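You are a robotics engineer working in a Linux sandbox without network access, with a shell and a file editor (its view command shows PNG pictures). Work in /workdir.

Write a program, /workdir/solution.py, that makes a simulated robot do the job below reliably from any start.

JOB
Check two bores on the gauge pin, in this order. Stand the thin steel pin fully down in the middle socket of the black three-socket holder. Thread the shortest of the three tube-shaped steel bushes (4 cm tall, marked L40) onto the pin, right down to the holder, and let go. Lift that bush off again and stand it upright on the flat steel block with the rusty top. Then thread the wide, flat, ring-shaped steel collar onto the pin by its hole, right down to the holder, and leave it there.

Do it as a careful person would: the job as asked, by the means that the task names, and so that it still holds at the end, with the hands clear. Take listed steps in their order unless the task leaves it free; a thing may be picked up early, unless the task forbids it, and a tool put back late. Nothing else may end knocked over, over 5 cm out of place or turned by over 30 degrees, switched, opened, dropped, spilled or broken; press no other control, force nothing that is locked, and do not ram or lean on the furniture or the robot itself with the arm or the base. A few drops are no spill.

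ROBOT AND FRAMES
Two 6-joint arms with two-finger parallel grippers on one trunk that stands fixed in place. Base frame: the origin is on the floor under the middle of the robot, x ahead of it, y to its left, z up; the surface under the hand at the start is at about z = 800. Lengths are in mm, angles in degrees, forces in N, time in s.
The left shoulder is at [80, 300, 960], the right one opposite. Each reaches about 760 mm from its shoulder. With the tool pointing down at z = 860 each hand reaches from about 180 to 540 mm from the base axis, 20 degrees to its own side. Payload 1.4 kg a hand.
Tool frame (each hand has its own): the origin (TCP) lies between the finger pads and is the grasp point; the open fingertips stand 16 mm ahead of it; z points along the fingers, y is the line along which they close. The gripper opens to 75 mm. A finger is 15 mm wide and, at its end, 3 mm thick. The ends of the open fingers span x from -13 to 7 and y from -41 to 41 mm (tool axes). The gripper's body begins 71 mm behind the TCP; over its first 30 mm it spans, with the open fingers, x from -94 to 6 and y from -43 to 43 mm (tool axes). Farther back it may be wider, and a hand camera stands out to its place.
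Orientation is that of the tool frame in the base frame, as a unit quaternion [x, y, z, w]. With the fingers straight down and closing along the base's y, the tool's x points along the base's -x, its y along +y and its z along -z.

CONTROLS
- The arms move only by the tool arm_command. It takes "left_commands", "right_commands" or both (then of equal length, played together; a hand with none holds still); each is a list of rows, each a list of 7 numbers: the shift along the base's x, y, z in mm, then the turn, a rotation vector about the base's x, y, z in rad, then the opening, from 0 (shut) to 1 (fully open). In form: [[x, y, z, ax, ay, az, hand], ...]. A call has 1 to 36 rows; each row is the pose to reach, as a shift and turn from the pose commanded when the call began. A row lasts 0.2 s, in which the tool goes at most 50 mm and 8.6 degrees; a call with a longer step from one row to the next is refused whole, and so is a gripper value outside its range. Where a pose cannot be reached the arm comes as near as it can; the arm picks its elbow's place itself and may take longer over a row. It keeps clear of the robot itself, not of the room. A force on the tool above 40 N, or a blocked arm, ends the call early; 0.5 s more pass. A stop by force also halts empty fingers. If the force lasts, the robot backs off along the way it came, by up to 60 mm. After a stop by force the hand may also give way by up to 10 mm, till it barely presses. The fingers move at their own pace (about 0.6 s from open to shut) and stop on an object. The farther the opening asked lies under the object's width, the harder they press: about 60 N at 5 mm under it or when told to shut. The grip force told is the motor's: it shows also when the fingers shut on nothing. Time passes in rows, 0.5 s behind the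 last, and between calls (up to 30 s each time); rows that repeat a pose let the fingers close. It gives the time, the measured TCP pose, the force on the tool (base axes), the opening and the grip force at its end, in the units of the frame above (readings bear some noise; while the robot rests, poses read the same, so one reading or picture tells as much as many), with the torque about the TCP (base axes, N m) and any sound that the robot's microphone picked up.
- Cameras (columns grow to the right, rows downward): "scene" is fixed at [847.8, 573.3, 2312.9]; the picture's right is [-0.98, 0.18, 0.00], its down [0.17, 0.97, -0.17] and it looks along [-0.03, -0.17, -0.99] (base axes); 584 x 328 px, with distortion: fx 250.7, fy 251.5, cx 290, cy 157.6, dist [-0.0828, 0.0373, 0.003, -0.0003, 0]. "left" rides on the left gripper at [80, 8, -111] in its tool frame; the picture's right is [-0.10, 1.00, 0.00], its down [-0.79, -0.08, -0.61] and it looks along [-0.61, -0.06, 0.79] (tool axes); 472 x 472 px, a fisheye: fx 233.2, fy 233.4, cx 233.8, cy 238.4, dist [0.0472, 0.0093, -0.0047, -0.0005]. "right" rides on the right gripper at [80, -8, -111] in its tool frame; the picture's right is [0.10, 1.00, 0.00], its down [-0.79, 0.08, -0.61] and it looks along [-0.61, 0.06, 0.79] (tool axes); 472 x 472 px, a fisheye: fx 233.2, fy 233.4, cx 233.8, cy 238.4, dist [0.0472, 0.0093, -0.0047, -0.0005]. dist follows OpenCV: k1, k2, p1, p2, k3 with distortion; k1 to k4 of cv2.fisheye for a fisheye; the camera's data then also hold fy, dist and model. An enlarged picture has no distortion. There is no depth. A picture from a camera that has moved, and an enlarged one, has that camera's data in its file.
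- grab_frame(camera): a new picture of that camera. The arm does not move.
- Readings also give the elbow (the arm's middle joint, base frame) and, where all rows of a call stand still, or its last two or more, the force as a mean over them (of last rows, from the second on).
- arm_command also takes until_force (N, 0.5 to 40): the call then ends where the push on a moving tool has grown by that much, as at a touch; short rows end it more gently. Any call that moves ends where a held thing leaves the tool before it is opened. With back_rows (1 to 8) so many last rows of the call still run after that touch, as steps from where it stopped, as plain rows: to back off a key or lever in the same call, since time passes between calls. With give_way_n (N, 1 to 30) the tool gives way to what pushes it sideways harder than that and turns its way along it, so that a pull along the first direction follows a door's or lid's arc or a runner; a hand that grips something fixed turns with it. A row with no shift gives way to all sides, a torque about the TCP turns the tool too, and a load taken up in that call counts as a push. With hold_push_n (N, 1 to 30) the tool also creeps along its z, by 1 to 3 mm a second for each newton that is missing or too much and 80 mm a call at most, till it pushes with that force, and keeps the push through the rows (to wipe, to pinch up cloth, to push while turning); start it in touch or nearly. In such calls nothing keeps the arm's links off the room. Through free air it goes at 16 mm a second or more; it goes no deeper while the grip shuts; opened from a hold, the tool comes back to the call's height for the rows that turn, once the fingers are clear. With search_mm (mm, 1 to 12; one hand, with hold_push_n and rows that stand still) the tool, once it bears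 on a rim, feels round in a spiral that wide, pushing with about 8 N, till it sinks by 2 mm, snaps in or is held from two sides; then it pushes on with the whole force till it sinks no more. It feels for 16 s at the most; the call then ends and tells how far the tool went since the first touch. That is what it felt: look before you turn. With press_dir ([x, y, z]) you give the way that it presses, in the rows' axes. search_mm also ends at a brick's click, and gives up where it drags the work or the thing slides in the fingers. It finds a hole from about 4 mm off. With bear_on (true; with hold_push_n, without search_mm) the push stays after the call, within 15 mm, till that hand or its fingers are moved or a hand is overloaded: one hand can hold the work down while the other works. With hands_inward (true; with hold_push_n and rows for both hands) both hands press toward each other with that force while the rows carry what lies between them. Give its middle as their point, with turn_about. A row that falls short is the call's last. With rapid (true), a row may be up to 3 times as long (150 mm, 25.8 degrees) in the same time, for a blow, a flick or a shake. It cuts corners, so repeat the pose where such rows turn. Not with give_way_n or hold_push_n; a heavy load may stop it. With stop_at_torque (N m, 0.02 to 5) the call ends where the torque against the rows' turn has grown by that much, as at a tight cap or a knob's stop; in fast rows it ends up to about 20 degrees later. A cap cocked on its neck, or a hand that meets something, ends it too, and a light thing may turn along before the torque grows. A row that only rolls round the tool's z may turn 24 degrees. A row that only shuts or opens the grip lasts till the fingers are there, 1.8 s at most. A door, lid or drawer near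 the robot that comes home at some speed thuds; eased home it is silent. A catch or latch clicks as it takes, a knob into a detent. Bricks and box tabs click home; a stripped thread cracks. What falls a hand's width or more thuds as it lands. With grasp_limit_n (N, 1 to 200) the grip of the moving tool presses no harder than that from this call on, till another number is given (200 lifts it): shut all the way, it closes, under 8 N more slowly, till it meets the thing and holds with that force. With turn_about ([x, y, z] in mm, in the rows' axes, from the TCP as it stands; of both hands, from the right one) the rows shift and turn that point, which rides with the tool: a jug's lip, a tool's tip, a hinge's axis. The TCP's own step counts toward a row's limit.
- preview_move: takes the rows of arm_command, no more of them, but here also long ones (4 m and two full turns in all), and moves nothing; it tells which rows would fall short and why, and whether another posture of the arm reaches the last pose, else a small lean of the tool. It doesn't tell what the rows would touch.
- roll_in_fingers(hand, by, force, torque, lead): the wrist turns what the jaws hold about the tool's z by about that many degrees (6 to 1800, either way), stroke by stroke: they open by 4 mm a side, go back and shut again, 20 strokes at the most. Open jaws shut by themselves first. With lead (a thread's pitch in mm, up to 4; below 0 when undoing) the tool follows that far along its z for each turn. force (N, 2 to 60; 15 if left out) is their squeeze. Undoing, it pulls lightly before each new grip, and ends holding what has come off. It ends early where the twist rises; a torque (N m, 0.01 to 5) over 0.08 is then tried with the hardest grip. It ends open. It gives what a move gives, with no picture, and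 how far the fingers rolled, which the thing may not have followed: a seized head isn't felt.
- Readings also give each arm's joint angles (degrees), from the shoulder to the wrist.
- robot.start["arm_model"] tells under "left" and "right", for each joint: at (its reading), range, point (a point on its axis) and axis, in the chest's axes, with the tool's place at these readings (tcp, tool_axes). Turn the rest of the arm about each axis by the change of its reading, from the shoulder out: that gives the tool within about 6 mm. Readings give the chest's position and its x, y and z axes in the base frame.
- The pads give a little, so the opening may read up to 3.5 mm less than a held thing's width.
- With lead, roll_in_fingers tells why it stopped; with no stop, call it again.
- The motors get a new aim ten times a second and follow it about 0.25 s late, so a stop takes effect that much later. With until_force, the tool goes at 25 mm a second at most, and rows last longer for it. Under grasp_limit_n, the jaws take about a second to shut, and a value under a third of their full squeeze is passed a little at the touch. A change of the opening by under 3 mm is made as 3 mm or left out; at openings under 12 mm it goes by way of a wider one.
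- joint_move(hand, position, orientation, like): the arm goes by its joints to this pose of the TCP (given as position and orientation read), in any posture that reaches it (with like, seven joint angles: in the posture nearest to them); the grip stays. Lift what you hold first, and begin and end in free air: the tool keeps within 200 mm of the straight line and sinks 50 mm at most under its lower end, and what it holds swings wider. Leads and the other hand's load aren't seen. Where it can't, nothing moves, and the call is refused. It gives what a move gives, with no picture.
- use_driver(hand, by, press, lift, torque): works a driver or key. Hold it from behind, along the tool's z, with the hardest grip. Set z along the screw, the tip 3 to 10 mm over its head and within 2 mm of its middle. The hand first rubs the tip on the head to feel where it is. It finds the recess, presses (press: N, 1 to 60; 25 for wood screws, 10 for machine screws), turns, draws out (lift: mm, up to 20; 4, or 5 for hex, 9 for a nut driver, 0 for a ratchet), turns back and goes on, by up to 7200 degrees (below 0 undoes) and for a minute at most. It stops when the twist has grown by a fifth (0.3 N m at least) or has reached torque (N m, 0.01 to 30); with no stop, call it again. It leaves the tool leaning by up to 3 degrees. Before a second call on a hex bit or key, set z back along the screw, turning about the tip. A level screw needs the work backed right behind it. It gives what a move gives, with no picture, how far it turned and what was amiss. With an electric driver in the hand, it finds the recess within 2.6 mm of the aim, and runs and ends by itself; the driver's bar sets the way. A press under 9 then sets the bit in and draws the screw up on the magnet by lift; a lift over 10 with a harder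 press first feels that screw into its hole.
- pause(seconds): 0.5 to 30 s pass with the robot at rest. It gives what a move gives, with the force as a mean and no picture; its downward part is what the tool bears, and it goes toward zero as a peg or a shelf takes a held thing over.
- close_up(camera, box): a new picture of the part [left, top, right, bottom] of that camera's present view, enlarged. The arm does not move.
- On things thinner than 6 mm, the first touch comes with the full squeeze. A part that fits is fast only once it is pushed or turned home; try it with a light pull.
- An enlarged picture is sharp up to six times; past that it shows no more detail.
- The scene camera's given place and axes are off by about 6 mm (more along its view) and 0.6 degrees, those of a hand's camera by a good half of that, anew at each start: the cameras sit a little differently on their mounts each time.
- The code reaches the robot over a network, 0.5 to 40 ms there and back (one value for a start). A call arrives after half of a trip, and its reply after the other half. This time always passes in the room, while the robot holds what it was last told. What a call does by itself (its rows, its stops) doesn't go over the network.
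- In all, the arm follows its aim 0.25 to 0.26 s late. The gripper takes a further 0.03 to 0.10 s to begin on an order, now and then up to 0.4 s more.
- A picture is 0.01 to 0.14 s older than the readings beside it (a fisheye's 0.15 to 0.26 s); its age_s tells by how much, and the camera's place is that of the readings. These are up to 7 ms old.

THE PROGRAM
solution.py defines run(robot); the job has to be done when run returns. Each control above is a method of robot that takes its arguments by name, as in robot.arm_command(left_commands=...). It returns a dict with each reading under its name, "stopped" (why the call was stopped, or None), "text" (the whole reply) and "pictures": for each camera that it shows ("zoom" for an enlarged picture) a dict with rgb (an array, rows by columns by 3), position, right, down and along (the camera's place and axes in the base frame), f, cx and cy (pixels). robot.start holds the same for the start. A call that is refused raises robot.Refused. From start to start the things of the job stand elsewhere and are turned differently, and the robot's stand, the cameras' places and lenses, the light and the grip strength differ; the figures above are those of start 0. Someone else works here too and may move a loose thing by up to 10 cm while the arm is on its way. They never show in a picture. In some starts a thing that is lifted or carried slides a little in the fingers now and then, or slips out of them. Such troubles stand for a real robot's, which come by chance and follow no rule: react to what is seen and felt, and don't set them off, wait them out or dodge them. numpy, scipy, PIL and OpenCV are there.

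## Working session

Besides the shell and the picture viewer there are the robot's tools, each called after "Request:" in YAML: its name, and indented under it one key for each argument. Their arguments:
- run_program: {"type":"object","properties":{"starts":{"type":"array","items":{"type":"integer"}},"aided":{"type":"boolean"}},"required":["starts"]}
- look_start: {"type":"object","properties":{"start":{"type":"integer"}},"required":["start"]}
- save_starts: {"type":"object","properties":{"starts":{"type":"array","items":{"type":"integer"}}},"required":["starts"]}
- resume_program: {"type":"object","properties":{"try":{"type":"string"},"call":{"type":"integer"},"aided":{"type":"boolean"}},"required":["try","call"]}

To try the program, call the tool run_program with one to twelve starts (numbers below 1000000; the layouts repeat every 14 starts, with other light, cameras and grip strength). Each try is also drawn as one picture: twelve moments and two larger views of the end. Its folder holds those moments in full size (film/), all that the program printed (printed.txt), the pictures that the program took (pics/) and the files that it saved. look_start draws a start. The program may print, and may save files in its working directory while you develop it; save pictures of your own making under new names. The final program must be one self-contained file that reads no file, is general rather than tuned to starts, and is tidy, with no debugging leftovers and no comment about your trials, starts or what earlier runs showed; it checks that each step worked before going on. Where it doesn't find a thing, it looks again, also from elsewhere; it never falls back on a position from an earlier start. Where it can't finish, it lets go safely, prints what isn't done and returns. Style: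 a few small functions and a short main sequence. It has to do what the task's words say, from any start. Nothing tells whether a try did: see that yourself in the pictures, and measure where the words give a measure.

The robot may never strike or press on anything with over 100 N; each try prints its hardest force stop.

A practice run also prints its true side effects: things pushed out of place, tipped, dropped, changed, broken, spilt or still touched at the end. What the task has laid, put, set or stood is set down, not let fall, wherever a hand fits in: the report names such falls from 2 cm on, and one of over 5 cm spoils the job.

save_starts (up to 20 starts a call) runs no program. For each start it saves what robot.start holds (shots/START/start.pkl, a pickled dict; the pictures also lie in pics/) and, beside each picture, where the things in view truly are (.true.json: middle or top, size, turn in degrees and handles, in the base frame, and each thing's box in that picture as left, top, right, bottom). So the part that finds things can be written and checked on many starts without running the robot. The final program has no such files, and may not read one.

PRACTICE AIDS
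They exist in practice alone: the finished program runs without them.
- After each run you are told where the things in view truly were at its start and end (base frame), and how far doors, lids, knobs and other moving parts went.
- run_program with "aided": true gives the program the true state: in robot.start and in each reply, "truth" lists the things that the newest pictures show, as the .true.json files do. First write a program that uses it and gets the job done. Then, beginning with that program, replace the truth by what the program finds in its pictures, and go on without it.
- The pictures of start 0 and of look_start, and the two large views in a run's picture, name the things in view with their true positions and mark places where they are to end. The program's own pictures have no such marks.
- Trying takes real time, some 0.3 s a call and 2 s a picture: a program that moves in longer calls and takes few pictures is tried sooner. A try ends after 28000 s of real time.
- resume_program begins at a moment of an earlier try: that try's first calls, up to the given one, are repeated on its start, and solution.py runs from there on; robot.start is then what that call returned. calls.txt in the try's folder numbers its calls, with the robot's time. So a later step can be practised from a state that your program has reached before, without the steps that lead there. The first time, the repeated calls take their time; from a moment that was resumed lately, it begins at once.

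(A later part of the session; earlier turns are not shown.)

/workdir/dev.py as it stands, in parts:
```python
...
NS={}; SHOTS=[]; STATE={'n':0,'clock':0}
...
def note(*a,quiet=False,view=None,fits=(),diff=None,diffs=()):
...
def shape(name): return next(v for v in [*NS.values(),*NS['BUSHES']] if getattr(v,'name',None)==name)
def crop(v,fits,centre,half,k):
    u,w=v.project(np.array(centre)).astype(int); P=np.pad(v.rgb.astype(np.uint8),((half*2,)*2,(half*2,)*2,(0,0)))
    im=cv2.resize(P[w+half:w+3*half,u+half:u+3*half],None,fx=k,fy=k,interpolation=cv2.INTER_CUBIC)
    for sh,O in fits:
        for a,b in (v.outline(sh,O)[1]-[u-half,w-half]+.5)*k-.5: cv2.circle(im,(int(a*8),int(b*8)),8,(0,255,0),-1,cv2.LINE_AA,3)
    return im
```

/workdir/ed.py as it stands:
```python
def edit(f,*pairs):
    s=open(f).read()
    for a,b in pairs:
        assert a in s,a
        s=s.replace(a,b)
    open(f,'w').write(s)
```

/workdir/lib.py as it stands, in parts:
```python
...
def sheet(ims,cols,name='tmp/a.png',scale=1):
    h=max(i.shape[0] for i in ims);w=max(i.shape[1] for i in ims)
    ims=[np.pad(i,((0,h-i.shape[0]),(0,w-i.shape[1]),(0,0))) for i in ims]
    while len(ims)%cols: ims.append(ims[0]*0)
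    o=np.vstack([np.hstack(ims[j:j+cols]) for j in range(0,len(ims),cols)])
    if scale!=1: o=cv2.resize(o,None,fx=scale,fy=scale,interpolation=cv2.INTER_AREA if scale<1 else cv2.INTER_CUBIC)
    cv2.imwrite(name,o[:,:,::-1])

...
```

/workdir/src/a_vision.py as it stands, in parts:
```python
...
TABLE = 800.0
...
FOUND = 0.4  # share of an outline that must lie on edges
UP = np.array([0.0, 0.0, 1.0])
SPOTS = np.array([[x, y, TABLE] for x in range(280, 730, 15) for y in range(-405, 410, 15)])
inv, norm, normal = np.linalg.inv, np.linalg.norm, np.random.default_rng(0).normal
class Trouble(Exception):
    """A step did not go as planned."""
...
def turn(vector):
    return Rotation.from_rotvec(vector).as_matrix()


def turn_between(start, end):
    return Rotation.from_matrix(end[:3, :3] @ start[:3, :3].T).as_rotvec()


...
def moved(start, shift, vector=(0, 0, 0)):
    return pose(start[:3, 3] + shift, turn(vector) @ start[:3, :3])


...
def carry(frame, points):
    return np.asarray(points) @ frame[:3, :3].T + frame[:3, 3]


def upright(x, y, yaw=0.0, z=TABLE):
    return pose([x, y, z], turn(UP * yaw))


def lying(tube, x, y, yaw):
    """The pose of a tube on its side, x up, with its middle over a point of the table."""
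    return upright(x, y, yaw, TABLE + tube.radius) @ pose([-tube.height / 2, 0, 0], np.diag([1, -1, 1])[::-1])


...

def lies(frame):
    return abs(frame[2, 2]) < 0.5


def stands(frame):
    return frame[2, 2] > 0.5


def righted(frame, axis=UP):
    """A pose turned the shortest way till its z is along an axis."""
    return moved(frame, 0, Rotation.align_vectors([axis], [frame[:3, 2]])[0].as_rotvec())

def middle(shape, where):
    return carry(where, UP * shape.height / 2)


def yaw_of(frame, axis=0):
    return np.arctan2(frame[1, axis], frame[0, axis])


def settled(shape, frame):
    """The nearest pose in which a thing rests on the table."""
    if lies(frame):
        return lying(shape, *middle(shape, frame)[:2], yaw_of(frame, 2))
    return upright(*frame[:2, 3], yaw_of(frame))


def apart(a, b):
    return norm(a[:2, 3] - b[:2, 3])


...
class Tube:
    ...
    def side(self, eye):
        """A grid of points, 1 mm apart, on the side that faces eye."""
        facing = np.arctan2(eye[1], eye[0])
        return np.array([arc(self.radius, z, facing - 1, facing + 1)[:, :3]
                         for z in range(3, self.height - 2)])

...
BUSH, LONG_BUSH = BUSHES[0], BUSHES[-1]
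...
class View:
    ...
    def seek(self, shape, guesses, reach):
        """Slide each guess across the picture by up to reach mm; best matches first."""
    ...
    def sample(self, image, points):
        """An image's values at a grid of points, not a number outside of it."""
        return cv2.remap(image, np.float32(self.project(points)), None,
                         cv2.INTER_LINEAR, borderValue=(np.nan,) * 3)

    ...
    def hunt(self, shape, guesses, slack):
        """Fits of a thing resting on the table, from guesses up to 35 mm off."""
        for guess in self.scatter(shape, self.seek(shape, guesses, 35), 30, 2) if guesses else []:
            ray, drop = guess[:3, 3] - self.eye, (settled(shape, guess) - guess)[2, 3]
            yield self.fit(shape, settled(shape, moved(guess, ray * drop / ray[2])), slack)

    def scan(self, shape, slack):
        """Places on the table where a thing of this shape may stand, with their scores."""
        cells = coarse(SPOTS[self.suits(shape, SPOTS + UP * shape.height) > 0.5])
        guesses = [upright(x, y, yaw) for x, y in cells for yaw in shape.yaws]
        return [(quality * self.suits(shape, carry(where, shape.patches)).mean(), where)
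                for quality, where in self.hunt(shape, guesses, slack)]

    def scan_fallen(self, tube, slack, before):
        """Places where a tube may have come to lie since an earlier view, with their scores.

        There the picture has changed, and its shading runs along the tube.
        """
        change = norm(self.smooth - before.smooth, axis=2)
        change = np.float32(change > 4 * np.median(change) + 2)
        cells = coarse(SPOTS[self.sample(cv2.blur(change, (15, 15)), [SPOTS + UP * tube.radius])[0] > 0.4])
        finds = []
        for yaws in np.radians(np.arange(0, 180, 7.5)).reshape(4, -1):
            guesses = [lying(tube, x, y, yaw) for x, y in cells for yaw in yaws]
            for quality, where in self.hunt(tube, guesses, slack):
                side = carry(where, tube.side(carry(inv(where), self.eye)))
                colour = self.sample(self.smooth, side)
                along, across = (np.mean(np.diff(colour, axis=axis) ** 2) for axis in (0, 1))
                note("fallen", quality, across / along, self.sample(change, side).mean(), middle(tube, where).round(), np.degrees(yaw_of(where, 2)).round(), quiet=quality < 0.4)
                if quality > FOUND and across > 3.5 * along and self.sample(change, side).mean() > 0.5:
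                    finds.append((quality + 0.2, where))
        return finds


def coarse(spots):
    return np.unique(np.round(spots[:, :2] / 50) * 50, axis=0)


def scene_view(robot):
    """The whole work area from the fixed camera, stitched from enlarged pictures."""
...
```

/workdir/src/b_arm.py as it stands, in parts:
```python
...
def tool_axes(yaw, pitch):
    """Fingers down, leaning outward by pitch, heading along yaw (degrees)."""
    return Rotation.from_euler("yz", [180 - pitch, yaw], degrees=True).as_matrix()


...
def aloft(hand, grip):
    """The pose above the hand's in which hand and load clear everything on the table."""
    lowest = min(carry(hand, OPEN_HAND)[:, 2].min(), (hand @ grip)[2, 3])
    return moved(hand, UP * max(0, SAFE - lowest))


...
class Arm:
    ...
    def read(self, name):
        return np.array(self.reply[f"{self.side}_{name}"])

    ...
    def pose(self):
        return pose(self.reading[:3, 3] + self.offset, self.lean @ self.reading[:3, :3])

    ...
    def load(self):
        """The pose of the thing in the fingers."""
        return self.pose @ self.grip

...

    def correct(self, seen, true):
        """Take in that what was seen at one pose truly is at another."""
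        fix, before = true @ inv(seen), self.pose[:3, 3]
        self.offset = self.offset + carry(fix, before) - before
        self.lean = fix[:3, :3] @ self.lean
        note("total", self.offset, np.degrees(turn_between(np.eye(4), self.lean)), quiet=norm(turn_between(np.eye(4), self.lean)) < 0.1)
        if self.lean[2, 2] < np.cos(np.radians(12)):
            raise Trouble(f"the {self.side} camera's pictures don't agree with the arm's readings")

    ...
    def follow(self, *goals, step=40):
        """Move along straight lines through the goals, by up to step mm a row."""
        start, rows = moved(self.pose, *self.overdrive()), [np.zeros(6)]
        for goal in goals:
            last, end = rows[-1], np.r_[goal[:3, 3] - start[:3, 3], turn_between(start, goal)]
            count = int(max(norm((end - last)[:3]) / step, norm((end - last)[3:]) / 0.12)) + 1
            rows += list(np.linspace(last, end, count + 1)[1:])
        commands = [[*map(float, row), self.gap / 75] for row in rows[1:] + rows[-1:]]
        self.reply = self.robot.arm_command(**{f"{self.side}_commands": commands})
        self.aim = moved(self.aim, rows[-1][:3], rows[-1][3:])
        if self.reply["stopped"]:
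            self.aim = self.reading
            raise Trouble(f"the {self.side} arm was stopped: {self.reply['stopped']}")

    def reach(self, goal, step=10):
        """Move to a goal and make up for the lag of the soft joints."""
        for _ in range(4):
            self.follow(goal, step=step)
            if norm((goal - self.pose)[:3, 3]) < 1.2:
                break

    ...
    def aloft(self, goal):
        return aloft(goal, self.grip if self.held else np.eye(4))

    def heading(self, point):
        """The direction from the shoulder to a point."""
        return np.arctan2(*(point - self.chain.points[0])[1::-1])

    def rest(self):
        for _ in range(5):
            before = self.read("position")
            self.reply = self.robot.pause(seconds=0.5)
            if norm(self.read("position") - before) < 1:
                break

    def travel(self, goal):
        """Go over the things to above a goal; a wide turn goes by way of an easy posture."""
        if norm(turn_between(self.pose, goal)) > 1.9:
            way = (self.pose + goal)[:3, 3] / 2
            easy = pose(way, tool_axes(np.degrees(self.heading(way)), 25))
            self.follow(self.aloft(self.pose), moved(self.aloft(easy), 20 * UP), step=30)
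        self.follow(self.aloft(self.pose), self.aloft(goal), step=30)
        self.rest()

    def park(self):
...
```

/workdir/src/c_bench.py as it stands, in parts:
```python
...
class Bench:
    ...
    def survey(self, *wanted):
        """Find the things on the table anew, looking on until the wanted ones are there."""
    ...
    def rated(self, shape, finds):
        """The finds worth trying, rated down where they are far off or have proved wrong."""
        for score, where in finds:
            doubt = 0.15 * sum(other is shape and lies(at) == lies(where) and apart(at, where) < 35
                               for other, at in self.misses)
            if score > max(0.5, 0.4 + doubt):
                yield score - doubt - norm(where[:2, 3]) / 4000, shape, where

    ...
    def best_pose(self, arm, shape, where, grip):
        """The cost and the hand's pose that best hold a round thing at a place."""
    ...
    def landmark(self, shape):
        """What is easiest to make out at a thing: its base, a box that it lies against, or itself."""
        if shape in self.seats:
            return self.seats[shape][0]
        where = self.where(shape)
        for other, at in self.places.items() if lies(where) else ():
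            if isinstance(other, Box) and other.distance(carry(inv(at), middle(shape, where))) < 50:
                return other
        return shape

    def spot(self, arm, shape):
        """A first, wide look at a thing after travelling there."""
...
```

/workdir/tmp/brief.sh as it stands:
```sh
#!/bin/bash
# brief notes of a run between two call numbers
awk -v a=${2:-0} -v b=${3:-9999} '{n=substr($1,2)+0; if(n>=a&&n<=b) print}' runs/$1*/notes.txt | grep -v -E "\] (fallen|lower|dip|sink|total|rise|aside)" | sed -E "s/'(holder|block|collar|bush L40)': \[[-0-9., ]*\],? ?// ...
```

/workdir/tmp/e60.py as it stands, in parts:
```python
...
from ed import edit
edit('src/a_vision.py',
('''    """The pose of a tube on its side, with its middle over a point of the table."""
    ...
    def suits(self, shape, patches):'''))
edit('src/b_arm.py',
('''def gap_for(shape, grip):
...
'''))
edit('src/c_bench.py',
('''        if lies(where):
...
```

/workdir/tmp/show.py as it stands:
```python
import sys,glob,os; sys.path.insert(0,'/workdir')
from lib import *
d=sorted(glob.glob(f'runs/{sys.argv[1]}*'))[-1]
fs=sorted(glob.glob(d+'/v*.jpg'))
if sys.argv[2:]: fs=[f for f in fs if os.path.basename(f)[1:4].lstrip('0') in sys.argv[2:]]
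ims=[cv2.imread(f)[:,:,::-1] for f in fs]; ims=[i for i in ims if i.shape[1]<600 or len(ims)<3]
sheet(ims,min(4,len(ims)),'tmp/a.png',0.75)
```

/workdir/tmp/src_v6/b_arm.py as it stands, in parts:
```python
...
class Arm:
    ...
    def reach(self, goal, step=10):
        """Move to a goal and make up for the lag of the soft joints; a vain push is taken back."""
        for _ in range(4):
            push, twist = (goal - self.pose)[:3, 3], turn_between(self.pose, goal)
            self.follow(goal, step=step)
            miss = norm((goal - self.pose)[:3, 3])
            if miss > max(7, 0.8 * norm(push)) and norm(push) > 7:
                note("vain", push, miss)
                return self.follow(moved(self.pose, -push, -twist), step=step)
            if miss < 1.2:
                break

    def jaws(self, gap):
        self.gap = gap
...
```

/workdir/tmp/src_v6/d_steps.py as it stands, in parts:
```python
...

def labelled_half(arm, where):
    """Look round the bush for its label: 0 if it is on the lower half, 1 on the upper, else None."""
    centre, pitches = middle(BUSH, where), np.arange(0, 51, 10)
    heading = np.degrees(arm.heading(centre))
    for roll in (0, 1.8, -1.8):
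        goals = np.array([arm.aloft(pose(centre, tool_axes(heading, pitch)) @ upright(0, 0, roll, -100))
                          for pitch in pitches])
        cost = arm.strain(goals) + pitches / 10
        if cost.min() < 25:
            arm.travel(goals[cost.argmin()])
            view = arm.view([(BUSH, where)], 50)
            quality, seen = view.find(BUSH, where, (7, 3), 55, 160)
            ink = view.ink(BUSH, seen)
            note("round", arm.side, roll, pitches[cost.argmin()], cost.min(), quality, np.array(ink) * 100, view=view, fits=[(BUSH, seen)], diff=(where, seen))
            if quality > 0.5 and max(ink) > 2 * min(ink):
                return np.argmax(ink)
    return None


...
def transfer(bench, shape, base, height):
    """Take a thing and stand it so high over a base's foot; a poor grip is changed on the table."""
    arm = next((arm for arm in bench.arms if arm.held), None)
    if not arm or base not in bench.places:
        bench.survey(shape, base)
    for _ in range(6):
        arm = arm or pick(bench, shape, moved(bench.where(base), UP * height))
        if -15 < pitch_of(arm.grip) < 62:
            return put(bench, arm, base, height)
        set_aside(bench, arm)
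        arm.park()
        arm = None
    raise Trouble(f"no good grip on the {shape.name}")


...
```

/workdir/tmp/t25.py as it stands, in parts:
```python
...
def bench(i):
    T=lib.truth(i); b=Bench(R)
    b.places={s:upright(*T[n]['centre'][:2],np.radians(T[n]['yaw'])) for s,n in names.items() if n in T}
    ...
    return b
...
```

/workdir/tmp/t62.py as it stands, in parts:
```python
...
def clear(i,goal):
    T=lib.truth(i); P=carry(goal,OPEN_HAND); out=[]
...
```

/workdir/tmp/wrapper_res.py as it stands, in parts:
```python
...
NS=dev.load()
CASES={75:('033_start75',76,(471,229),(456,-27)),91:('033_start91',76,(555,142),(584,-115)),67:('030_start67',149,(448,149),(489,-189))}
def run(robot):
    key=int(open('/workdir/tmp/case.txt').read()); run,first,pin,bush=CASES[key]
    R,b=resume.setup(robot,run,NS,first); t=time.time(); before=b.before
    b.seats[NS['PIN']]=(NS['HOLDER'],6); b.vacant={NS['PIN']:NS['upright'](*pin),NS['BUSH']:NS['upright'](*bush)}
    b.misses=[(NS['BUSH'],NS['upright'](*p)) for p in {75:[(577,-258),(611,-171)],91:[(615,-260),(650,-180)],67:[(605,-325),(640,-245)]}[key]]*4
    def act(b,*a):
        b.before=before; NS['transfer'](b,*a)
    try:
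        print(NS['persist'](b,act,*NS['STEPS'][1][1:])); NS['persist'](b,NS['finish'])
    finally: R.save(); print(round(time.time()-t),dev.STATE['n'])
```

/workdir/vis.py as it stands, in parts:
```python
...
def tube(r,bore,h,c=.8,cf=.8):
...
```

```bash
cd /workdir && cat > tmp/t71.py <<'E'
import pickle,glob,sys,numpy as np,re
np.set_printoptions(precision=0,suppress=True)
log=pickle.load(open(glob.glob('/workdir/runs/'+sys.argv[1])[0]+'/log.pkl','rb')); lo,hi=int(sys.argv[2]),int(sys.argv[3]); last=log[0][2]
for i,(n,a,r) in enumerate(log):
    if 'clock' not in r or 'left_position' not in r: continue
    for s in ('left','right'):
        if lo<=i<=hi and s+'_commands' in a and ('out of reach' in r['text'] or len(sys.argv)>4):
            rows=np.array(a[s+'_commands']); m=re.search(r'out of reach.*?: (.*)',r['text'])
            print(i,s[0],len(rows),'dt %.1f'%(r['clock']-last['clock']),'row1',rows[0,:3],'end',rows[-1,:3],'went',np.subtract(r[s+'_position'],last[s+'_position']),m[1][:150].replace('the arm is ','') if m else '')
    last=r
E
python tmp/t71.py 041_start115 166 275 | sed -E 's/\. / /g; s/\.\]/]/g; s/ +/ /g'; python - <<'E'
import pickle
log=pickle.load(open('/workdir/runs/041_start115/log.pkl','rb')); print(list(log[170][2].keys()))
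E
```

```text
168 r 11 dt 2.5 row1 [ 0 0 10] end [ 0 0 99] went [-11 -5 71] row 10 (row 10: stretched; short by 6.0 mm and 0.0 degrees)
170 r 12 dt 1.2 row1 [ 0 0 23] end [-207 175 23] went [-1 -0 1] row 1 (row 1: stretched; short by 19.0 mm and 0.0 degrees)
176 r 24 dt 0.8 row1 [ 7 -7 -1] end [ 161 -151 -26] went [ 1 -2 1] row 1 (row 1: stretched; short by 7.0 mm and 1.0 degrees)
179 r 18 dt 0.8 row1 [ 5 -5 14] end [-328 -315 46] went [ 0 -1 0] row 1 (row 1: stretched; short by 13.0 mm and 1.0 degrees)
190 r 24 dt 13.0 row1 [23 18 -3] end [117 414 -48] went [0 0 0] row 1 (row 1: stretched; short by 29.0 mm and 4.0 degrees)
196 r 25 dt 0.8 row1 [ 9 -5 -0] end [ 204 -110 -3] went [ 0 -1 -0] row 1 (row 1: stretched; short by 8.0 mm and 1.0 degrees)
199 r 18 dt 0.8 row1 [ 4 -2 15] end [-329 -311 47] went [ 0 -0 0] row 1 (row 1: stretched; short by 12.0 mm and 0.0 degrees)
210 r 25 dt 11.9 row1 [23 17 -3] end [125 421 -45] went [ 0 -0 0] row 1 (row 1: stretched; short by 29.0 mm and 4.0 degrees)
216 r 25 dt 0.8 row1 [ 9 -5 -0] end [ 206 -111 -2] went [ 0 -1 0] row 1 (row 1: stretched; short by 8.0 mm and 1.0 degrees)
219 r 18 dt 0.8 row1 [ 3 -2 15] end [-331 -310 46] went [ 0 -0 0] row 1 (row 1: stretched; short by 13.0 mm and 0.0 degrees)
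242 r 24 dt 9.2 row1 [23 17 -3] end [413 486 -44] went [ 0 -0 0] row 1 (row 1: stretched; short by 29.0 mm and 4.0 degrees)
269 r 34 dt 13.6 row1 [ -4 -25 -0] end [427 500 -38] went [363 412 -45] row 30 (row 30: stretched; short by 10.0 mm and 1.0 degrees)
['stopped', 'text', 'clock', 'left_position', 'left_orientation', 'left_force', 'left_torque', 'left_gripper_width', 'left_finger_force', 'left_joint angles', 'left_elbow', 'right_position', 'right_orientation', 'right_force', 'right_torque', 'right_gripper_width', 'right_finger_force', 'right_joint angles', 'right_elbow', 'right hand out of reach, approached as far as the arm can', "right joints allow a turn about the tool's z of", 'chest position', 'chest axes']
```

```bash
cd /workdir && bash tmp/brief.sh 041_start119 85 400 | grep -v -E "\] (look|grasp|lengths|width|wider)" | awk '!(/overdrive/ && c++>8)' | cut -c1-125 | head -50; python tmp/t71.py 041_start119 0 400 | sed -E 's/\. / /g; s/\.\]/]/g; s/ +/ /g' | head; python tmp/show.py 041_start115 91 125 130 150 155 169
```

```text
[86 110s] spot bush L40 0.65 d[ 7.5 -0.1 4. ] r[ 1.8 -1.4 -5.1]
[99 125s] TROUBLE the right arm was stopped: stopped in row 9 (right hand): the held thing left the tool
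[115 139s] survey {}
[118 158s] round right 0 20 2.59 0.64 [1.78 1.92] d[ 3.6 -0.1 3.6] r[ 1.2 0.3 -0.8]
[121 164s] round right 1.80 20 2.00 0.69 [3.09 1.66] d[ 7.3 -0.7 6. ] r[ 2.3 -1.2 -2.5]
[125 175s] round right -1.80 20 2.00 0.69 [1.24 1.15] d[6.9 1.5 3.3] r[ 1.3 -1.1 -3.5]
[131 190s] round left 0 40 4.25 0.76 [6.41 2.24] d[ 5.9 -10.8 1.6] r[ 0.3 -0.3 -8.1]
[133 197s] plan bush L40 right 3.50 pitch 35.00 [420. 58. 830.] False
[136 204s] spot bush L40 0.63 d[ 5.1 -0.8 4.3] r[ 1. -0.2 -1.5]
[149 220s] TROUBLE the right arm was stopped: stopped in row 11 (right hand): the held thing left the tool
[164 232s] survey {}
[167 250s] survey {}
[170 265s] round right 0 40 4.11 0.36 [4.63 9.08] d[28.2 61.8 33.5] r[ 4.3 -4. 1.1]
[173 272s] round right 1.80 30 3.49 0.19 [0.95 2.7 ] d[ 31.5 -28.3 21.4] r[1. 1.6 2.3]
[174 275s] overdrive 0.91 [ 0.04 -0.97 -2.57] [-31.1 -10.61 60.61]
[174 275s] TROUBLE the rows must be a list of 1 to 36 entries
[179 280s] overdrive 0.91 [3.24 0.53 8.63] [-29.53 -11.58 60.91]
[182 286s] overdrive 0.89 [ 0.5 1.95 15.39] [-25.14 -10.38 52.1 ]
[190 288s] survey {}
[190 288s] overdrive 0.96 [-365.95 -354.29 36.15] [-28.14 16.52 70.43]
[191 308s] overdrive 0.95 [-19.89 -16.59 9.09] [-55.04 -19.87 109.14]
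[191 308s] TROUBLE the rows must be a list of 1 to 36 entries
[195 312s] overdrive 0.95 [-19.99 -16.69 8.79] [-55.04 -19.87 109.14]
[198 315s] overdrive 0.00 [-1.12 -0.75 0.55] [-2.8 -1.01 5.54]
[206 320s] survey {}
[206 320s] overdrive 0.06 [-4.32 -0.15 -0.15] [-0.53 0.5 6.55]
[209 340s] round right 0 40 4.11 0.33 [49.18 9.99] d[-9.3 29. 48.2] r[ 1.5 -2.7 6.5]
[209 340s] overdrive 0.13 [-0.08 3.35 -4.41] [-4.26 -1.78 5.38]
[212 346s] round right 1.80 30 3.49 0.21 [1.06 2.5 ] d[ 37.7 -30. 11.4] r[0.5 5.5 2.3]
[213 350s] TROUBLE the rows must be a list of 1 to 36 entries
[229 361s] survey {}
[230 380s] TROUBLE the rows must be a list of 1 to 36 entries
[244 392s] survey {}
[248 411s] round right 0 40 4.11 0.30 [12.29 8.86] d[36.8 12.1 42.4] r[ 2.5 -0.4 0.9]
[251 418s] round right 1.80 30 3.49 0.28 [19.05 28.31] d[ 19.3 -13.7 70.3] r[ 0.9 -7.2 -5.5]
[252 421s] TROUBLE the rows must be a list of 1 to 36 entries
[267 431s] survey {}
[268 449s] TROUBLE the rows must be a list of 1 to 36 entries
[282 460s] survey {}
[285 480s] round right 0 40 4.11 0.36 [14.91 12.51] d[22. 9.4 46.5] r[1.5 0.3 1.3]
[288 486s] round right 1.80 30 3.49 0.23 [0.98 2.48] d[ 32.9 -31.1 14.8] r[ 0.5 7.2 -1.8]
[292 493s] round right -1.80 30 3.50 0.21 [1.01 3.42] d[ 34.5 -24.1 33.2] r[ 1.3 -2.9 -1.5]
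[292 493s] TROUBLE the rows must be a list of 1 to 36 entries
[308 506s] survey {}
[311 524s] round right 0 40 4.11 0.22 [1.16 4.11] d[ 41.3 -39.7 5.4] r[ 1.1 -2. 4.3]
[315 529s] round right 1.80 30 3.49 0.26 [1.16 3.77] d[ 30.9 -35.4 8.4] r[6.7 1.6 3.6]
[320 538s] round right -1.80 30 3.50 0.31 [5.79 5.37] d[-70.9 9.7 -3.6] r[-5.7 -1.7 -1.6]
[326 549s] round left 0 50 5.00 0.62 [ 6.97 49.76] d[26.1 45.7 38.1] r[ 0.2 11.5 0.9]
[328 555s] plan bush L40 right 21.30 pitch -130.00 [ 463. -305. 820.] True
[331 571s] spot bush L40 0.30 d[-74.4 21.5 19.5] r[ 4.6 -3.1 -1.2]
174 r 17 dt 3.8 row1 [ 0 0 10] end [ 1 -2 25] went [ 1 -2 33] row 7 (row 7: the arm can't take that pose from this posture; short by 3.0 mm and 7.0 degrees)
180 r 11 dt 2.3 row1 [-0 -0 -1] end [-3 -0 -8] went [ -0 -2 -15] row 9 (row 9: joint 6 at its end (1 is at the shoulder); short by 1.0 mm and 4.0 degrees)
183 r 27 dt 0.7 row1 [-0 -0 -1] end [-367 -356 21] went [0 0 0] row 1 (row 1: joint 6 at its end (1 is at the shoulder); short by 2.0 mm and 6.0 degrees)
191 r 36 dt 19.9 row1 [21 20 -2] end [348 339 -22] went [2 1 5] row 1 (row 1: joint 6 at its end (1 is at the shoulder); short by 26.0 mm and 4.0 degrees)
196 r 19 dt 0.7 row1 [ 1 1 -0] end [19 16 -8] went [ 0 -0 -0] row 1 (row 1: joint 6 at its end (1 is at the shoulder); short by 2.0 mm and 6.0 degrees)
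213 r 18 dt 3.2 row1 [ 0 0 10] end [-0 -2 25] went [ 1 -1 28] row 7 (row 7: the arm can't take that pose from this posture; short by 2.0 mm and 6.0 degrees)
219 r 12 dt 2.3 row1 [ 0 0 -0] end [ 2 2 -1] went [ 4 -1 -12] row 9 (row 9: joint 6 at its end (1 is at the shoulder); short by 2.0 mm and 9.0 degrees)
222 r 27 dt 0.7 row1 [ 0 -0 -1] end [-372 -359 12] went [-0 0 0] row 1 (row 1: joint 6 at its end (1 is at the shoulder); short by 1.0 mm and 6.0 degrees)
230 r 36 dt 19.4 row1 [21 20 -1] end [352 340 -17] went [1 1 5] row 1 (row 1: joint 6 at its end (1 is at the shoulder); short by 26.0 mm and 4.0 degrees)
234 r 19 dt 0.7 row1 [ 1 1 -0] end [23 17 -4] went [ 0 -1 1] row 1 (row 1: joint 6 at its end (1 is at the shoulder); short by 2.0 mm and 6.0 degrees)
```

View /workdir/tmp/a.png

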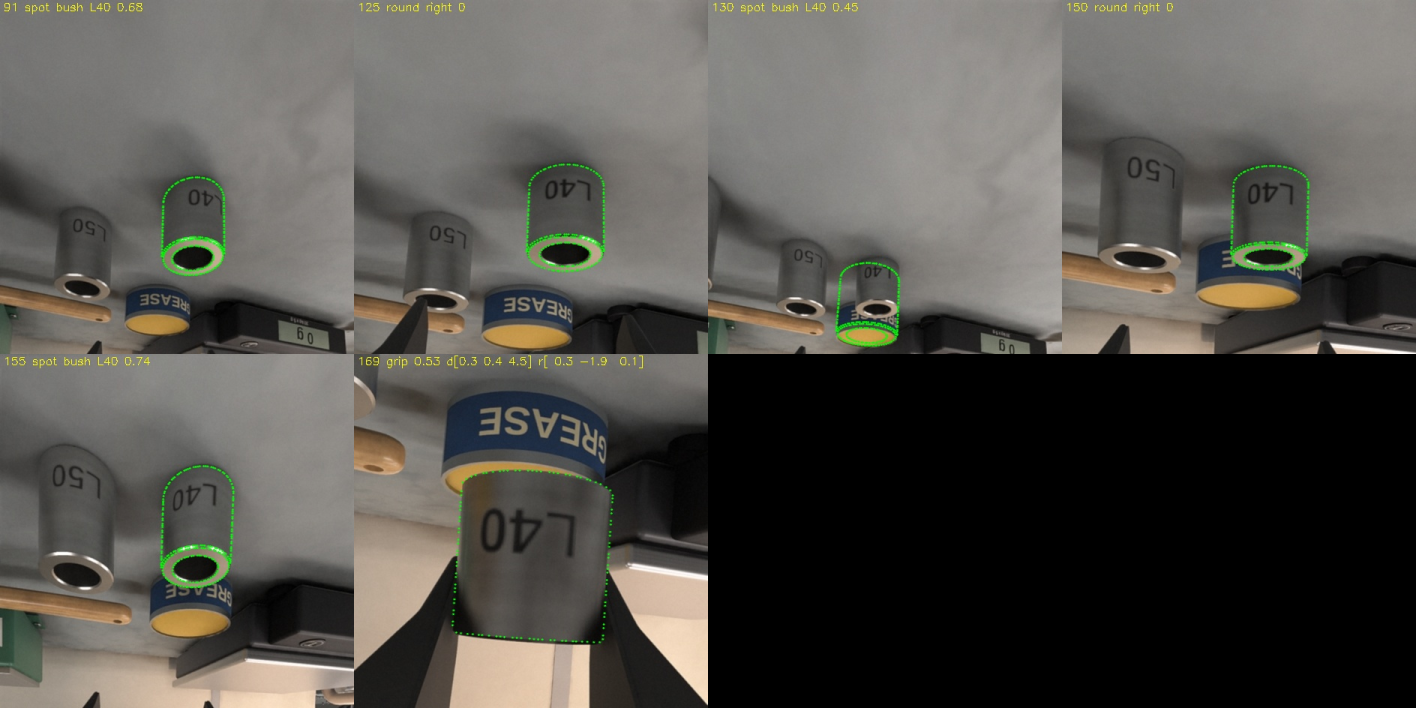

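```bash
cd /workdir && python tmp/t71.py 041_start115 100 160 | sed -E 's/\. / /g; s/\.\]/]/g; s/ +/ /g'; grep -E "^\[(164|167|206) .*(fallen|survey)" runs/041_start119/notes.txt | cut -c1-250 | tail -8; python tmp/show.py 041_start119 136 167 170 173 248 292 326 331
```

```text
[206 320s] fallen 0.51 0.29 0.59 [523. -80. 818.] -3.00
[206 320s] fallen 0.49 0.60 0.96 [562. -83. 815.] 87.00
[206 320s] fallen 0.41 0.42 0.95 [562. -76. 818.] 89.00
[206 320s] fallen 0.41 0.42 0.95 [563. -76. 818.] 89.00
[206 320s] fallen 0.41 0.33 0.00 [571. -35. 823.] 174.00
[206 320s] fallen 0.60 0.63 0.00 [569. -38. 820.] 179.00
[206 320s] fallen 0.49 0.92 0.97 [563. -85. 827.] 175.00
[206 320s] survey {'holder': [420.0, 58.0], 'block': [556.0, -14.0], 'collar': [400.0, -178.0], "stub's flange": [622.0, 212.0], 'bush L40': [646.0, -23.0]} [[622.0, 212.0], [645.0, -176.0], [611.0, -258.0]] ['pin']
```

View /workdir/tmp/a.png

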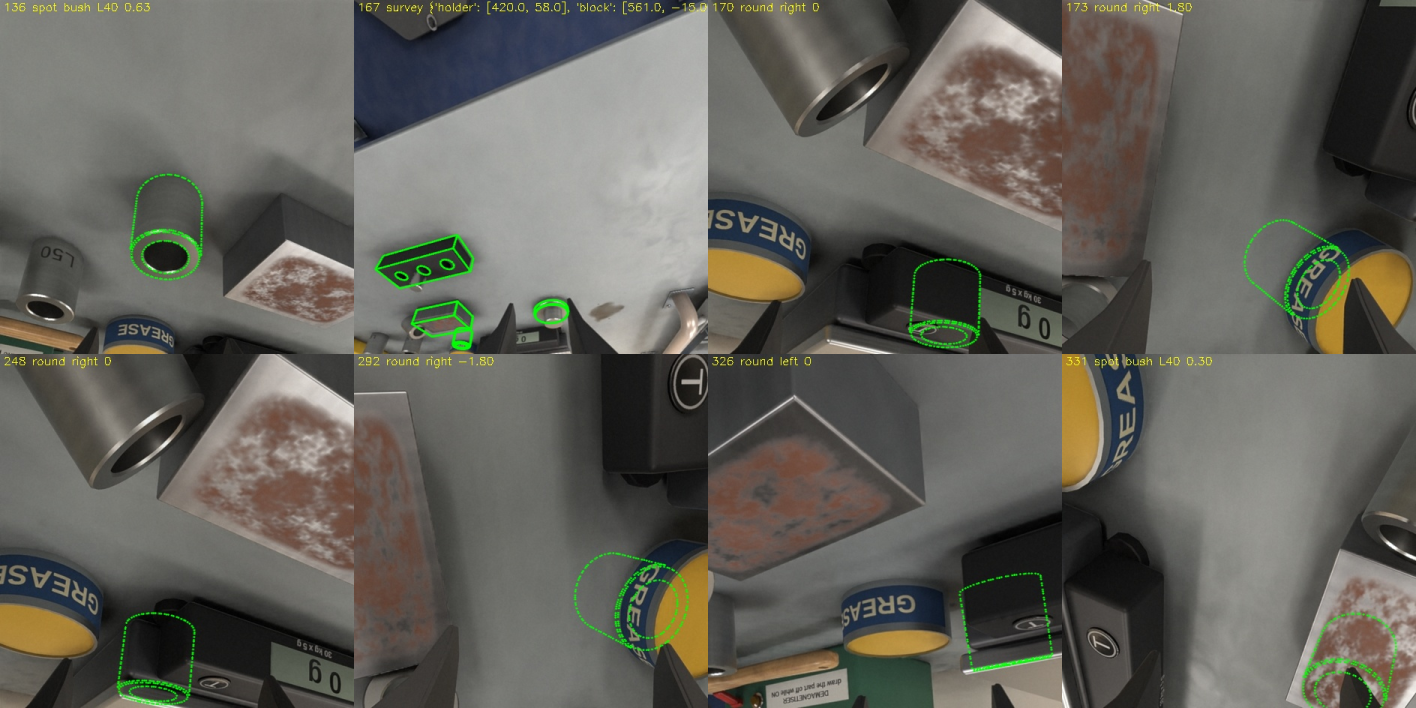

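```bash
cd /workdir && cp tmp/src_v6/b_arm.py src/b_arm.py && python - <<'E'
from ed import edit
edit('src/b_arm.py',
('''        """Move to a goal and make up for the lag of the soft joints; a vain push is taken back."""
        for _ in range(4):
            push, twist = (goal - self.pose)[:3, 3], turn_between(self.pose, goal)
            self.follow(goal, step=step)
            miss = norm((goal - self.pose)[:3, 3])
            if miss > max(7, 0.8 * norm(push)) and norm(push) > 7:
                note("vain", push, miss)
                return self.follow(moved(self.pose, -push, -twist), step=step)
            if miss < 1.2:
                break
''','''        """Move to a goal and make up for the lag of the soft joints; a vain push is taken back."""
        push, twist = np.zeros((2, 3))
        for _ in range(4):
            self.follow(goal, step=step)
            miss = (goal - self.pose)[:3, 3]
            if norm(miss) < 1.2 or self.fell_short():
                break
            push, twist = push + miss, twist + turn_between(self.pose, goal)
            if norm(push) > 30:
                note("vain", push, miss)
                return self.follow(moved(self.pose, -push, -twist), step=step)
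'''),
('''    def correct(self, seen, true):''','''    def fell_short(self):
        """Whether the last move ended at a pose that the arm can't take."""
        return "out of reach" in self.reply["text"]

    def correct(self, seen, true):'''),
('''        commands = [[*map(float, row), self.gap / 75] for row in rows[1:] + rows[-1:]]
''','''        commands = [[*map(float, row), self.gap / 75] for row in rows[1:] + rows[-1:]][:36]
'''),
('''        self.follow(self.aloft(self.pose), self.aloft(goal), step=30)
        self.rest()
''','''        goal = self.aloft(goal)
        self.follow(self.aloft(self.pose), goal, step=30)
        if self.fell_short() and max(apart(self.pose, goal), 200 * norm(turn_between(self.pose, goal))) > 50:
            self.unwind()
            self.follow(goal, step=30)
        self.rest()

    def unwind(self):
        """Draw in and up, and go by the joints to the posture of the start."""
        note("unwind", self.side, self.read("joint angles"))
        self.follow(moved(self.pose, turn(UP * self.heading(self.pose[:3, 3])) @ [-50, 0, 50]), step=10)
        (x, y, z), orientation, joints = (list(map(float, self.robot.start[f"{self.side}_{name}"]))
                                          for name in ("position", "orientation", "joint angles"))
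        self.reply = self.robot.joint_move(hand=self.side, position=[x - 40, y, z + 90],
                                           orientation=orientation, like=joints)
'''))
E
cat tmp/resume.py; sed -n '/def labelled_half/,/return None/p' src/d_steps.py | wc -l
```

```text
"""helpers to go on from a moment of an earlier try"""
import pickle,glob,sys,time,numpy as np
sys.path.insert(0,'/workdir')
import dev
def setup(robot,run,NS,first=0):
    log=pickle.load(open(glob.glob(f'/workdir/runs/{run}*/log.pkl')[0],'rb'))
    R=dev.Rec(robot); R.start=log[0][2]; R.log[0]=log[0]
    idx=[i for i,l in enumerate(log) if l[1].get('camera')=='scene' and i>=first]
    class Old:
        start=R.start
        def close_up(s,**k): return log[idx.pop(0)][2]
    bench=NS['Bench'](R); bench.before=NS['scene_view'](Old())
    for l in log[1:]:
        if l[1].get('camera')=='scene': R.log.append(l)
        elif len(R.log)>1: break
    for arm in bench.arms: arm.rest(); arm.jaws(75); arm.rest(); arm.calibrate()
    return R,bench
17
```

```bash
cd /workdir && cat > tmp/t72.py <<'E'
import sys,pickle; sys.path.insert(0,'/workdir')
import dev,numpy as np,time,cv2,lib
globals().update(dev.load())
def scene(log,first):
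    idx=[i for i,l in enumerate(log) if l[1].get('camera')=='scene' and i>=first]
    class Old:
        start=log[0][2]
        def close_up(s,**k): return log[idx.pop(0)][2]
    return scene_view(Old())
if __name__=='__main__':
    log=pickle.load(open('runs/041_start119/log.pkl','rb'))
    before,v=scene(log,70),scene(log,152)
    res=[]
    for tilt in (0,45,90):
      for yaw in np.radians(np.arange(0,360 if tilt else 1,15)):
        R=turn(UP*yaw)@turn([0,np.radians(tilt),0]); h=20*(abs(R[2,2])+np.sin(np.radians(tilt)))
        g=pose([560,-85,TABLE+h],R)@pose(-20*UP)
        w=v.seek(BUSH,[g],25)[0]; ray=w[:3,3]-v.eye; w=moved(w,ray*(g[2,3]-w[2,3])/ray[2])
        q,w=v.fit(BUSH,w,(10,4)); res.append((q,tilt,round(np.degrees(yaw)),middle(BUSH,w).round(),w[:3,2],w))
    res.sort(key=lambda r:-r[0])
    for r in res[:8]: print('%.2f'%r[0],*r[1:5])
    lib.sheet([dev.crop(x,f,[562,-70,820],70,4) for x,f in ((before,[]),(v,[]),(v,[(BUSH,res[0][5])]))],3)
E
python tmp/t72.py
```

```text
0.67 45 90 [563. -83. 830.] [0.1  0.72 0.69]
0.67 45 75 [563. -83. 830.] [0.11 0.72 0.69]
0.49 90 0 [564. -85. 825.] [ 1.   -0.04  0.02]
0.48 90 180 [564. -85. 825.] [-1.    0.05 -0.  ]
0.43 45 60 [566. -84. 827.] [0.31 0.66 0.69]
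0.43 45 105 [568. -84. 821.] [-0.13  0.67  0.73]
0.42 90 90 [563. -76. 817.] [ 0.05  1.   -0.05]
0.42 90 270 [563. -76. 819.] [-0.05 -1.    0.05]
```

View /workdir/tmp/a.png

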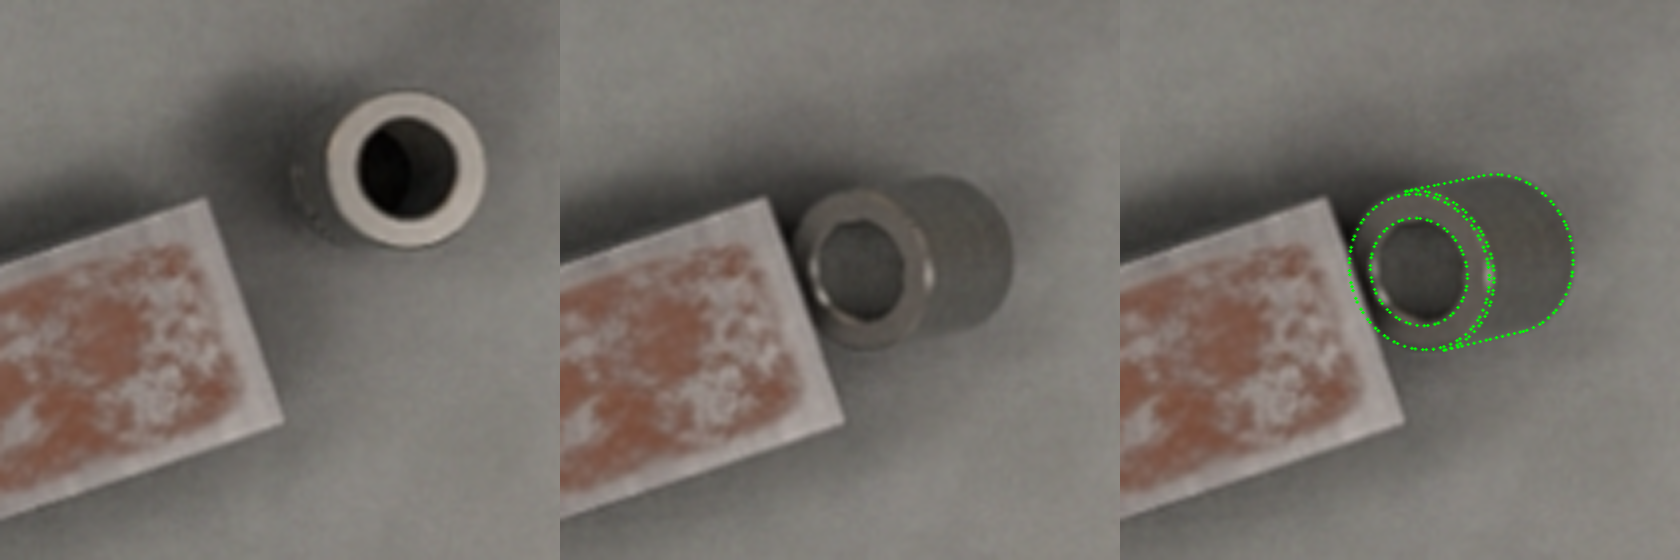

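```bash
cd /workdir && python - <<'E'
from ed import edit
edit('src/a_vision.py',
('''def lies(frame):
    return abs(frame[2, 2]) < 0.5


def stands(frame):
    return frame[2, 2] > 0.5
''','''def lies(frame):
    return abs(frame[2, 2]) < 0.3


def leans(frame):
    return 0.3 <= frame[2, 2] < 0.85


def stands(frame):
    return frame[2, 2] >= 0.85
'''),
('''        return lying(shape, *middle(shape, frame)[:2], yaw_of(frame, 2))
''','''        return lying(shape, *middle(shape, frame)[:2], yaw_of(frame, 2))
    if leans(frame):
        return moved(frame, UP * (TABLE + shape.radius * norm(frame[:2, 2]) - frame[2, 3]))
'''),
('''        """Places where a tube may have come to lie since an earlier view, with their scores.

        There the picture has changed, and its shading runs along the tube.
''','''        """Places where a tube may have come to lie or lean since an earlier view, with their scores.

        There the picture has changed, and a lying tube's shading runs along it.
'''),
('''                    finds.append((quality + 0.2, where))
        return finds
''','''                    finds.append((quality + 0.2, where))
        guesses = [settled(tube, upright(x, y, yaw) @ pose(0, turn([0, tilt, 0]))) for x, y in cells
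                   for yaw, tilt in product(np.radians(np.arange(0, 360, 15)), np.radians([48, 60]))]
        for quality, where in self.hunt(tube, guesses, (slack[0], 5)) if tube is BUSH else ():
            note("propped", quality, self.sample(change, [[middle(tube, where)]]).mean(), middle(tube, where).round(), where[:3, 2], quiet=quality < 0.45)
            if quality > 0.55 and leans(where):
                finds.append((quality, where))
        return finds
'''))
edit('src/c_bench.py',
('''other is shape and lies(at) == lies(where) and apart(at, where) < 35
                               for other, at in self.misses)''','''other is shape and abs(abs(at[2, 2]) - abs(where[2, 2])) < 0.2
                               and apart(at, where) < 35 for other, at in self.misses)'''),
('''self.places.items() if lies(where) else ():''','''self.places.items() if lies(where) or leans(where) else ():'''))
edit('src/d_steps.py',
('''def labelled_half(arm, where):''','''def tip_back(bench, shape):
    """Push a leaning tube's raised face with the shut fingertips till it drops back on its foot."""
    where = bench.where(shape)
    toward = turn(UP * yaw_of(where, 2))[:, 0]
    start = upright(*(middle(shape, where) + 32 * toward)[:2], z=TABLE + 45)
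    tips = [inv(pose(0, tool_axes(0, pitch)) @ pose(-16 * UP)) for pitch in (15, 30, 45)]
    _, goal, arm = min(((*bench.best_pose(arm, shape, start, tip), arm)
                        for arm, tip in product(bench.arms, tips)), key=lambda option: option[0])
    note("tip", arm.side, goal[:3, 3], goal[:3, 2], toward)
    arm.gap = 0
    arm.travel(goal)
    bench.spot(arm, bench.landmark(shape))
    arm.reach(goal)
    arm.follow(moved(goal, -55 * toward), step=3)
    arm.follow(arm.aloft(arm.pose), step=10)
    bench.misses.append((shape, bench.places.pop(shape)))


def labelled_half(arm, where):'''),
('''        bench.survey(shape, base)
    for _ in range(6):''','''        bench.survey(shape, base)
    if not arm and leans(bench.where(shape)):
        tip_back(bench, shape)
        raise Trouble(f"the {shape.name} was leaning")
    for _ in range(6):'''),
('''            if quality > 0.5 and max(ink) > 2 * min(ink):
''','''            if quality > 0.5 and abs(middle(BUSH, seen) - centre)[2] < 25 and max(ink) > 2 * min(ink):
'''))
E
cat > tmp/t73.py <<'E'
import sys,pickle,glob,re,os; sys.path.insert(0,'/workdir'); sys.path.insert(0,'/workdir/tmp')
import dev,numpy as np,time
from t72 import scene
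globals().update(dev.NS)
out=[]
dev.NS['note']=lambda *a,quiet=False,**k: out.append(a) if a[0]=='propped' and not quiet else None
for d in sys.argv[1:]:
    log=pickle.load(open(f'runs/{d}/log.pkl','rb'))
    firsts=[i for i,l in enumerate(log) if l[1].get('camera')=='scene' and log[i-1][1].get('camera')!='scene']
    before=scene(log,firsts[1])
    for f in firsts[2:6]:
        v=scene(log,f); out.clear(); t=time.time(); F=v.scan_fallen(BUSH,(10,2),before); t=time.time()-t
        up=max(v.scan(BUSH,(10,2)),key=lambda f:f[0])
        print(d,f,'%.0fs'%t,'up %.2f'%up[0],up[1][:2,3].round(),'lying',*['%.2f'%q for q,w in sorted(F,key=lambda f:-f[0]) if lies(w)][:1],'| lean',*['%.2f %.0f %s'%(a[1],a[2],a[3][:2]) for a in sorted(out,key=lambda a:-a[1])[:2]])
E
python tmp/t73.py 041_start119 041_start113 033_start75 033_start91 030_start67 039_start22
```

```text
041_start119 110 4s up 0.69 [ 566. -114.] lying | lean 0.56 1 [ 564. -122.] 0.54 1 [ 562. -122.]
041_start119 159 6s up 0.62 [ 645. -176.] lying | lean 0.67 1 [563. -83.] 0.50 0 [568. -42.]
041_start119 185 18s up 0.64 [ 610. -261.] lying | lean 0.56 0 [ 610. -272.] 0.56 1 [ 525. -196.]
041_start119 201 6s up 0.61 [ 645. -176.] lying | lean 0.67 1 [563. -83.] 0.67 1 [563. -83.]
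041_start113 110 7s up 0.52 [571. 303.] lying 0.89 | lean
041_start113 185 6s up 0.68 [489. 376.] lying | lean
041_start113 243 5s up 0.58 [374. 134.] lying | lean
041_start113 296 7s up 0.64 [555.  40.] lying | lean 0.49 1 [549.   8.] 0.46 0 [635.  13.]
033_start75 107 10s up 0.62 [ 611. -170.] lying 0.74 | lean 0.48 0 [ 256. -419.]
033_start75 121 8s up 0.62 [ 611. -171.] lying 0.81 | lean
033_start75 135 8s up 0.62 [ 611. -170.] lying 0.73 | lean
033_start75 147 8s up 0.61 [ 612. -171.] lying 0.80 | lean
033_start91 107 4s up 0.59 [ 652. -186.] lying | lean
033_start91 140 6s up 0.66 [496. -17.] lying | lean 0.66 1 [417.   4.] 0.56 1 [501. -22.]
033_start91 171 5s up 0.56 [ 650. -184.] lying 0.83 | lean 0.69 1 [410.   5.] 0.60 1 [410.   5.]
033_start91 273 5s up 0.58 [417.  47.] lying | lean 0.47 0 [414.  35.] 0.47 1 [422.  37.]
030_start67 186 4s up 0.55 [ 637. -241.] lying 0.82 | lean
030_start67 214 5s up 0.55 [ 637. -241.] lying 0.81 | lean
030_start67 292 8s up 0.69 [413. -20.] lying | lean 0.60 0 [409. -58.]
030_start67 345 10s up 0.65 [534. -28.] lying | lean 0.46 1 [514. -50.]
039_start22 146 8s up 0.55 [552.  14.] lying | lean
039_start22 180 5s up 0.62 [559.  14.] lying | lean
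```

```bash
cd /workdir && python - <<'E'
from ed import edit
s=open('src/a_vision.py').read()
a=s.index('    def scan_fallen'); b=s.index('def coarse')
s=s[:a]+'''    def shading_runs_along(self, tube, where):
        colour = self.sample(self.smooth, carry(where, tube.side(carry(inv(where), self.eye))))
        along, across = (np.mean(np.diff(colour, axis=axis) ** 2) for axis in (0, 1))
        return across > 3.5 * along

    def scan_fallen(self, tube, slack, before):
        """Places where a tube has come to lie, or the bush to lean, since an earlier view; with scores."""
        change = norm(self.smooth - before.smooth, axis=2)
        change = np.float32(change > 4 * np.median(change) + 2)
        cells = coarse(SPOTS[self.sample(cv2.blur(change, (15, 15)), [SPOTS + UP * tube.radius])[0] > 0.4])
        finds = []
        for yaws in np.radians(np.arange(0, 180, 7.5)).reshape(4, -1):
            guesses = [lying(tube, x, y, yaw) for x, y in cells for yaw in yaws]
            finds += [(quality + 0.2, where) for quality, where in self.hunt(tube, guesses, slack)
                      if quality > FOUND and self.shading_runs_along(tube, where)]
        if tube is BUSH:
            guesses = [settled(tube, upright(x, y, yaw) @ pose(0, turn([0, tilt, 0]))) for x, y in cells
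                       for yaw in np.radians(np.arange(0, 360, 15)) for tilt in np.radians([48, 60])]
            finds += [(quality, where) for quality, where in self.hunt(tube, guesses, (slack[0], 5))
                      if quality > 0.57 and leans(where)]
        note("fallen", [(round(q, 2), middle(tube, w)[:2].round().tolist(), round(w[2, 2], 1)) for q, w in finds], quiet=not finds)
        return [(score, where) for score, where in finds
                if self.sample(change, carry(where, tube.side(carry(inv(where), self.eye)))).mean() > 0.5]


'''+s[b:]
open('src/a_vision.py','w').write(s)
edit('tmp/wrapper_res.py',("67:('030_start67',149,(448,149),(489,-189))}","67:('030_start67',149,(448,149),(489,-189)),119:('041_start119',70,(555,142),(584,-115)),115:('041_start115',70,(572,290),(645,-31))}"),
("67:[(605,-325),(640,-245)]}","67:[(605,-325),(640,-245)],119:[(615,-260),(650,-180)],115:[(665,-172),(700,-92)]}"))
E
python tmp/t73.py 041_start119 | head -2; cp tmp/wrapper_res.py solution.py; echo 119 > tmp/case.txt; sed -n '148,156p' runs/041_start119/calls.txt | cut -c1-100;  sed -n '130,136p' runs/041_start115/calls.txt | cut -c1-100; python - <<'E'
import pickle
for r in ('041_start119','041_start115'):
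    log=pickle.load(open(f'/workdir/runs/{r}/log.pkl','rb')); print([i for i,l in enumerate(log) if l[1].get('camera')=='scene' and log[i-1][1].get('camera')!='scene'][:5])
E
```

```text
041_start119 110 4s up 0.69 [ 566. -114.] lying | lean
041_start119 159 4s up 0.62 [ 645. -176.] lying | lean
148 216.7 s arm_command
149 219.6 s arm_command
150 220.7 s pause
151 221.6 s arm_command
152 222.6 s pause
153 223.9 s arm_command
154 224.9 s arm_command
155 226.0 s arm_command
156 227.0 s pause
130 170.7 s close_up
131 173.3 s pause
132 174.3 s pause
133 175.3 s arm_command
134 176.3 s pause
135 177.2 s arm_command
136 178.4 s arm_command
[11, 78, 110, 159, 185]
[11, 81, 115, 140, 181]
```

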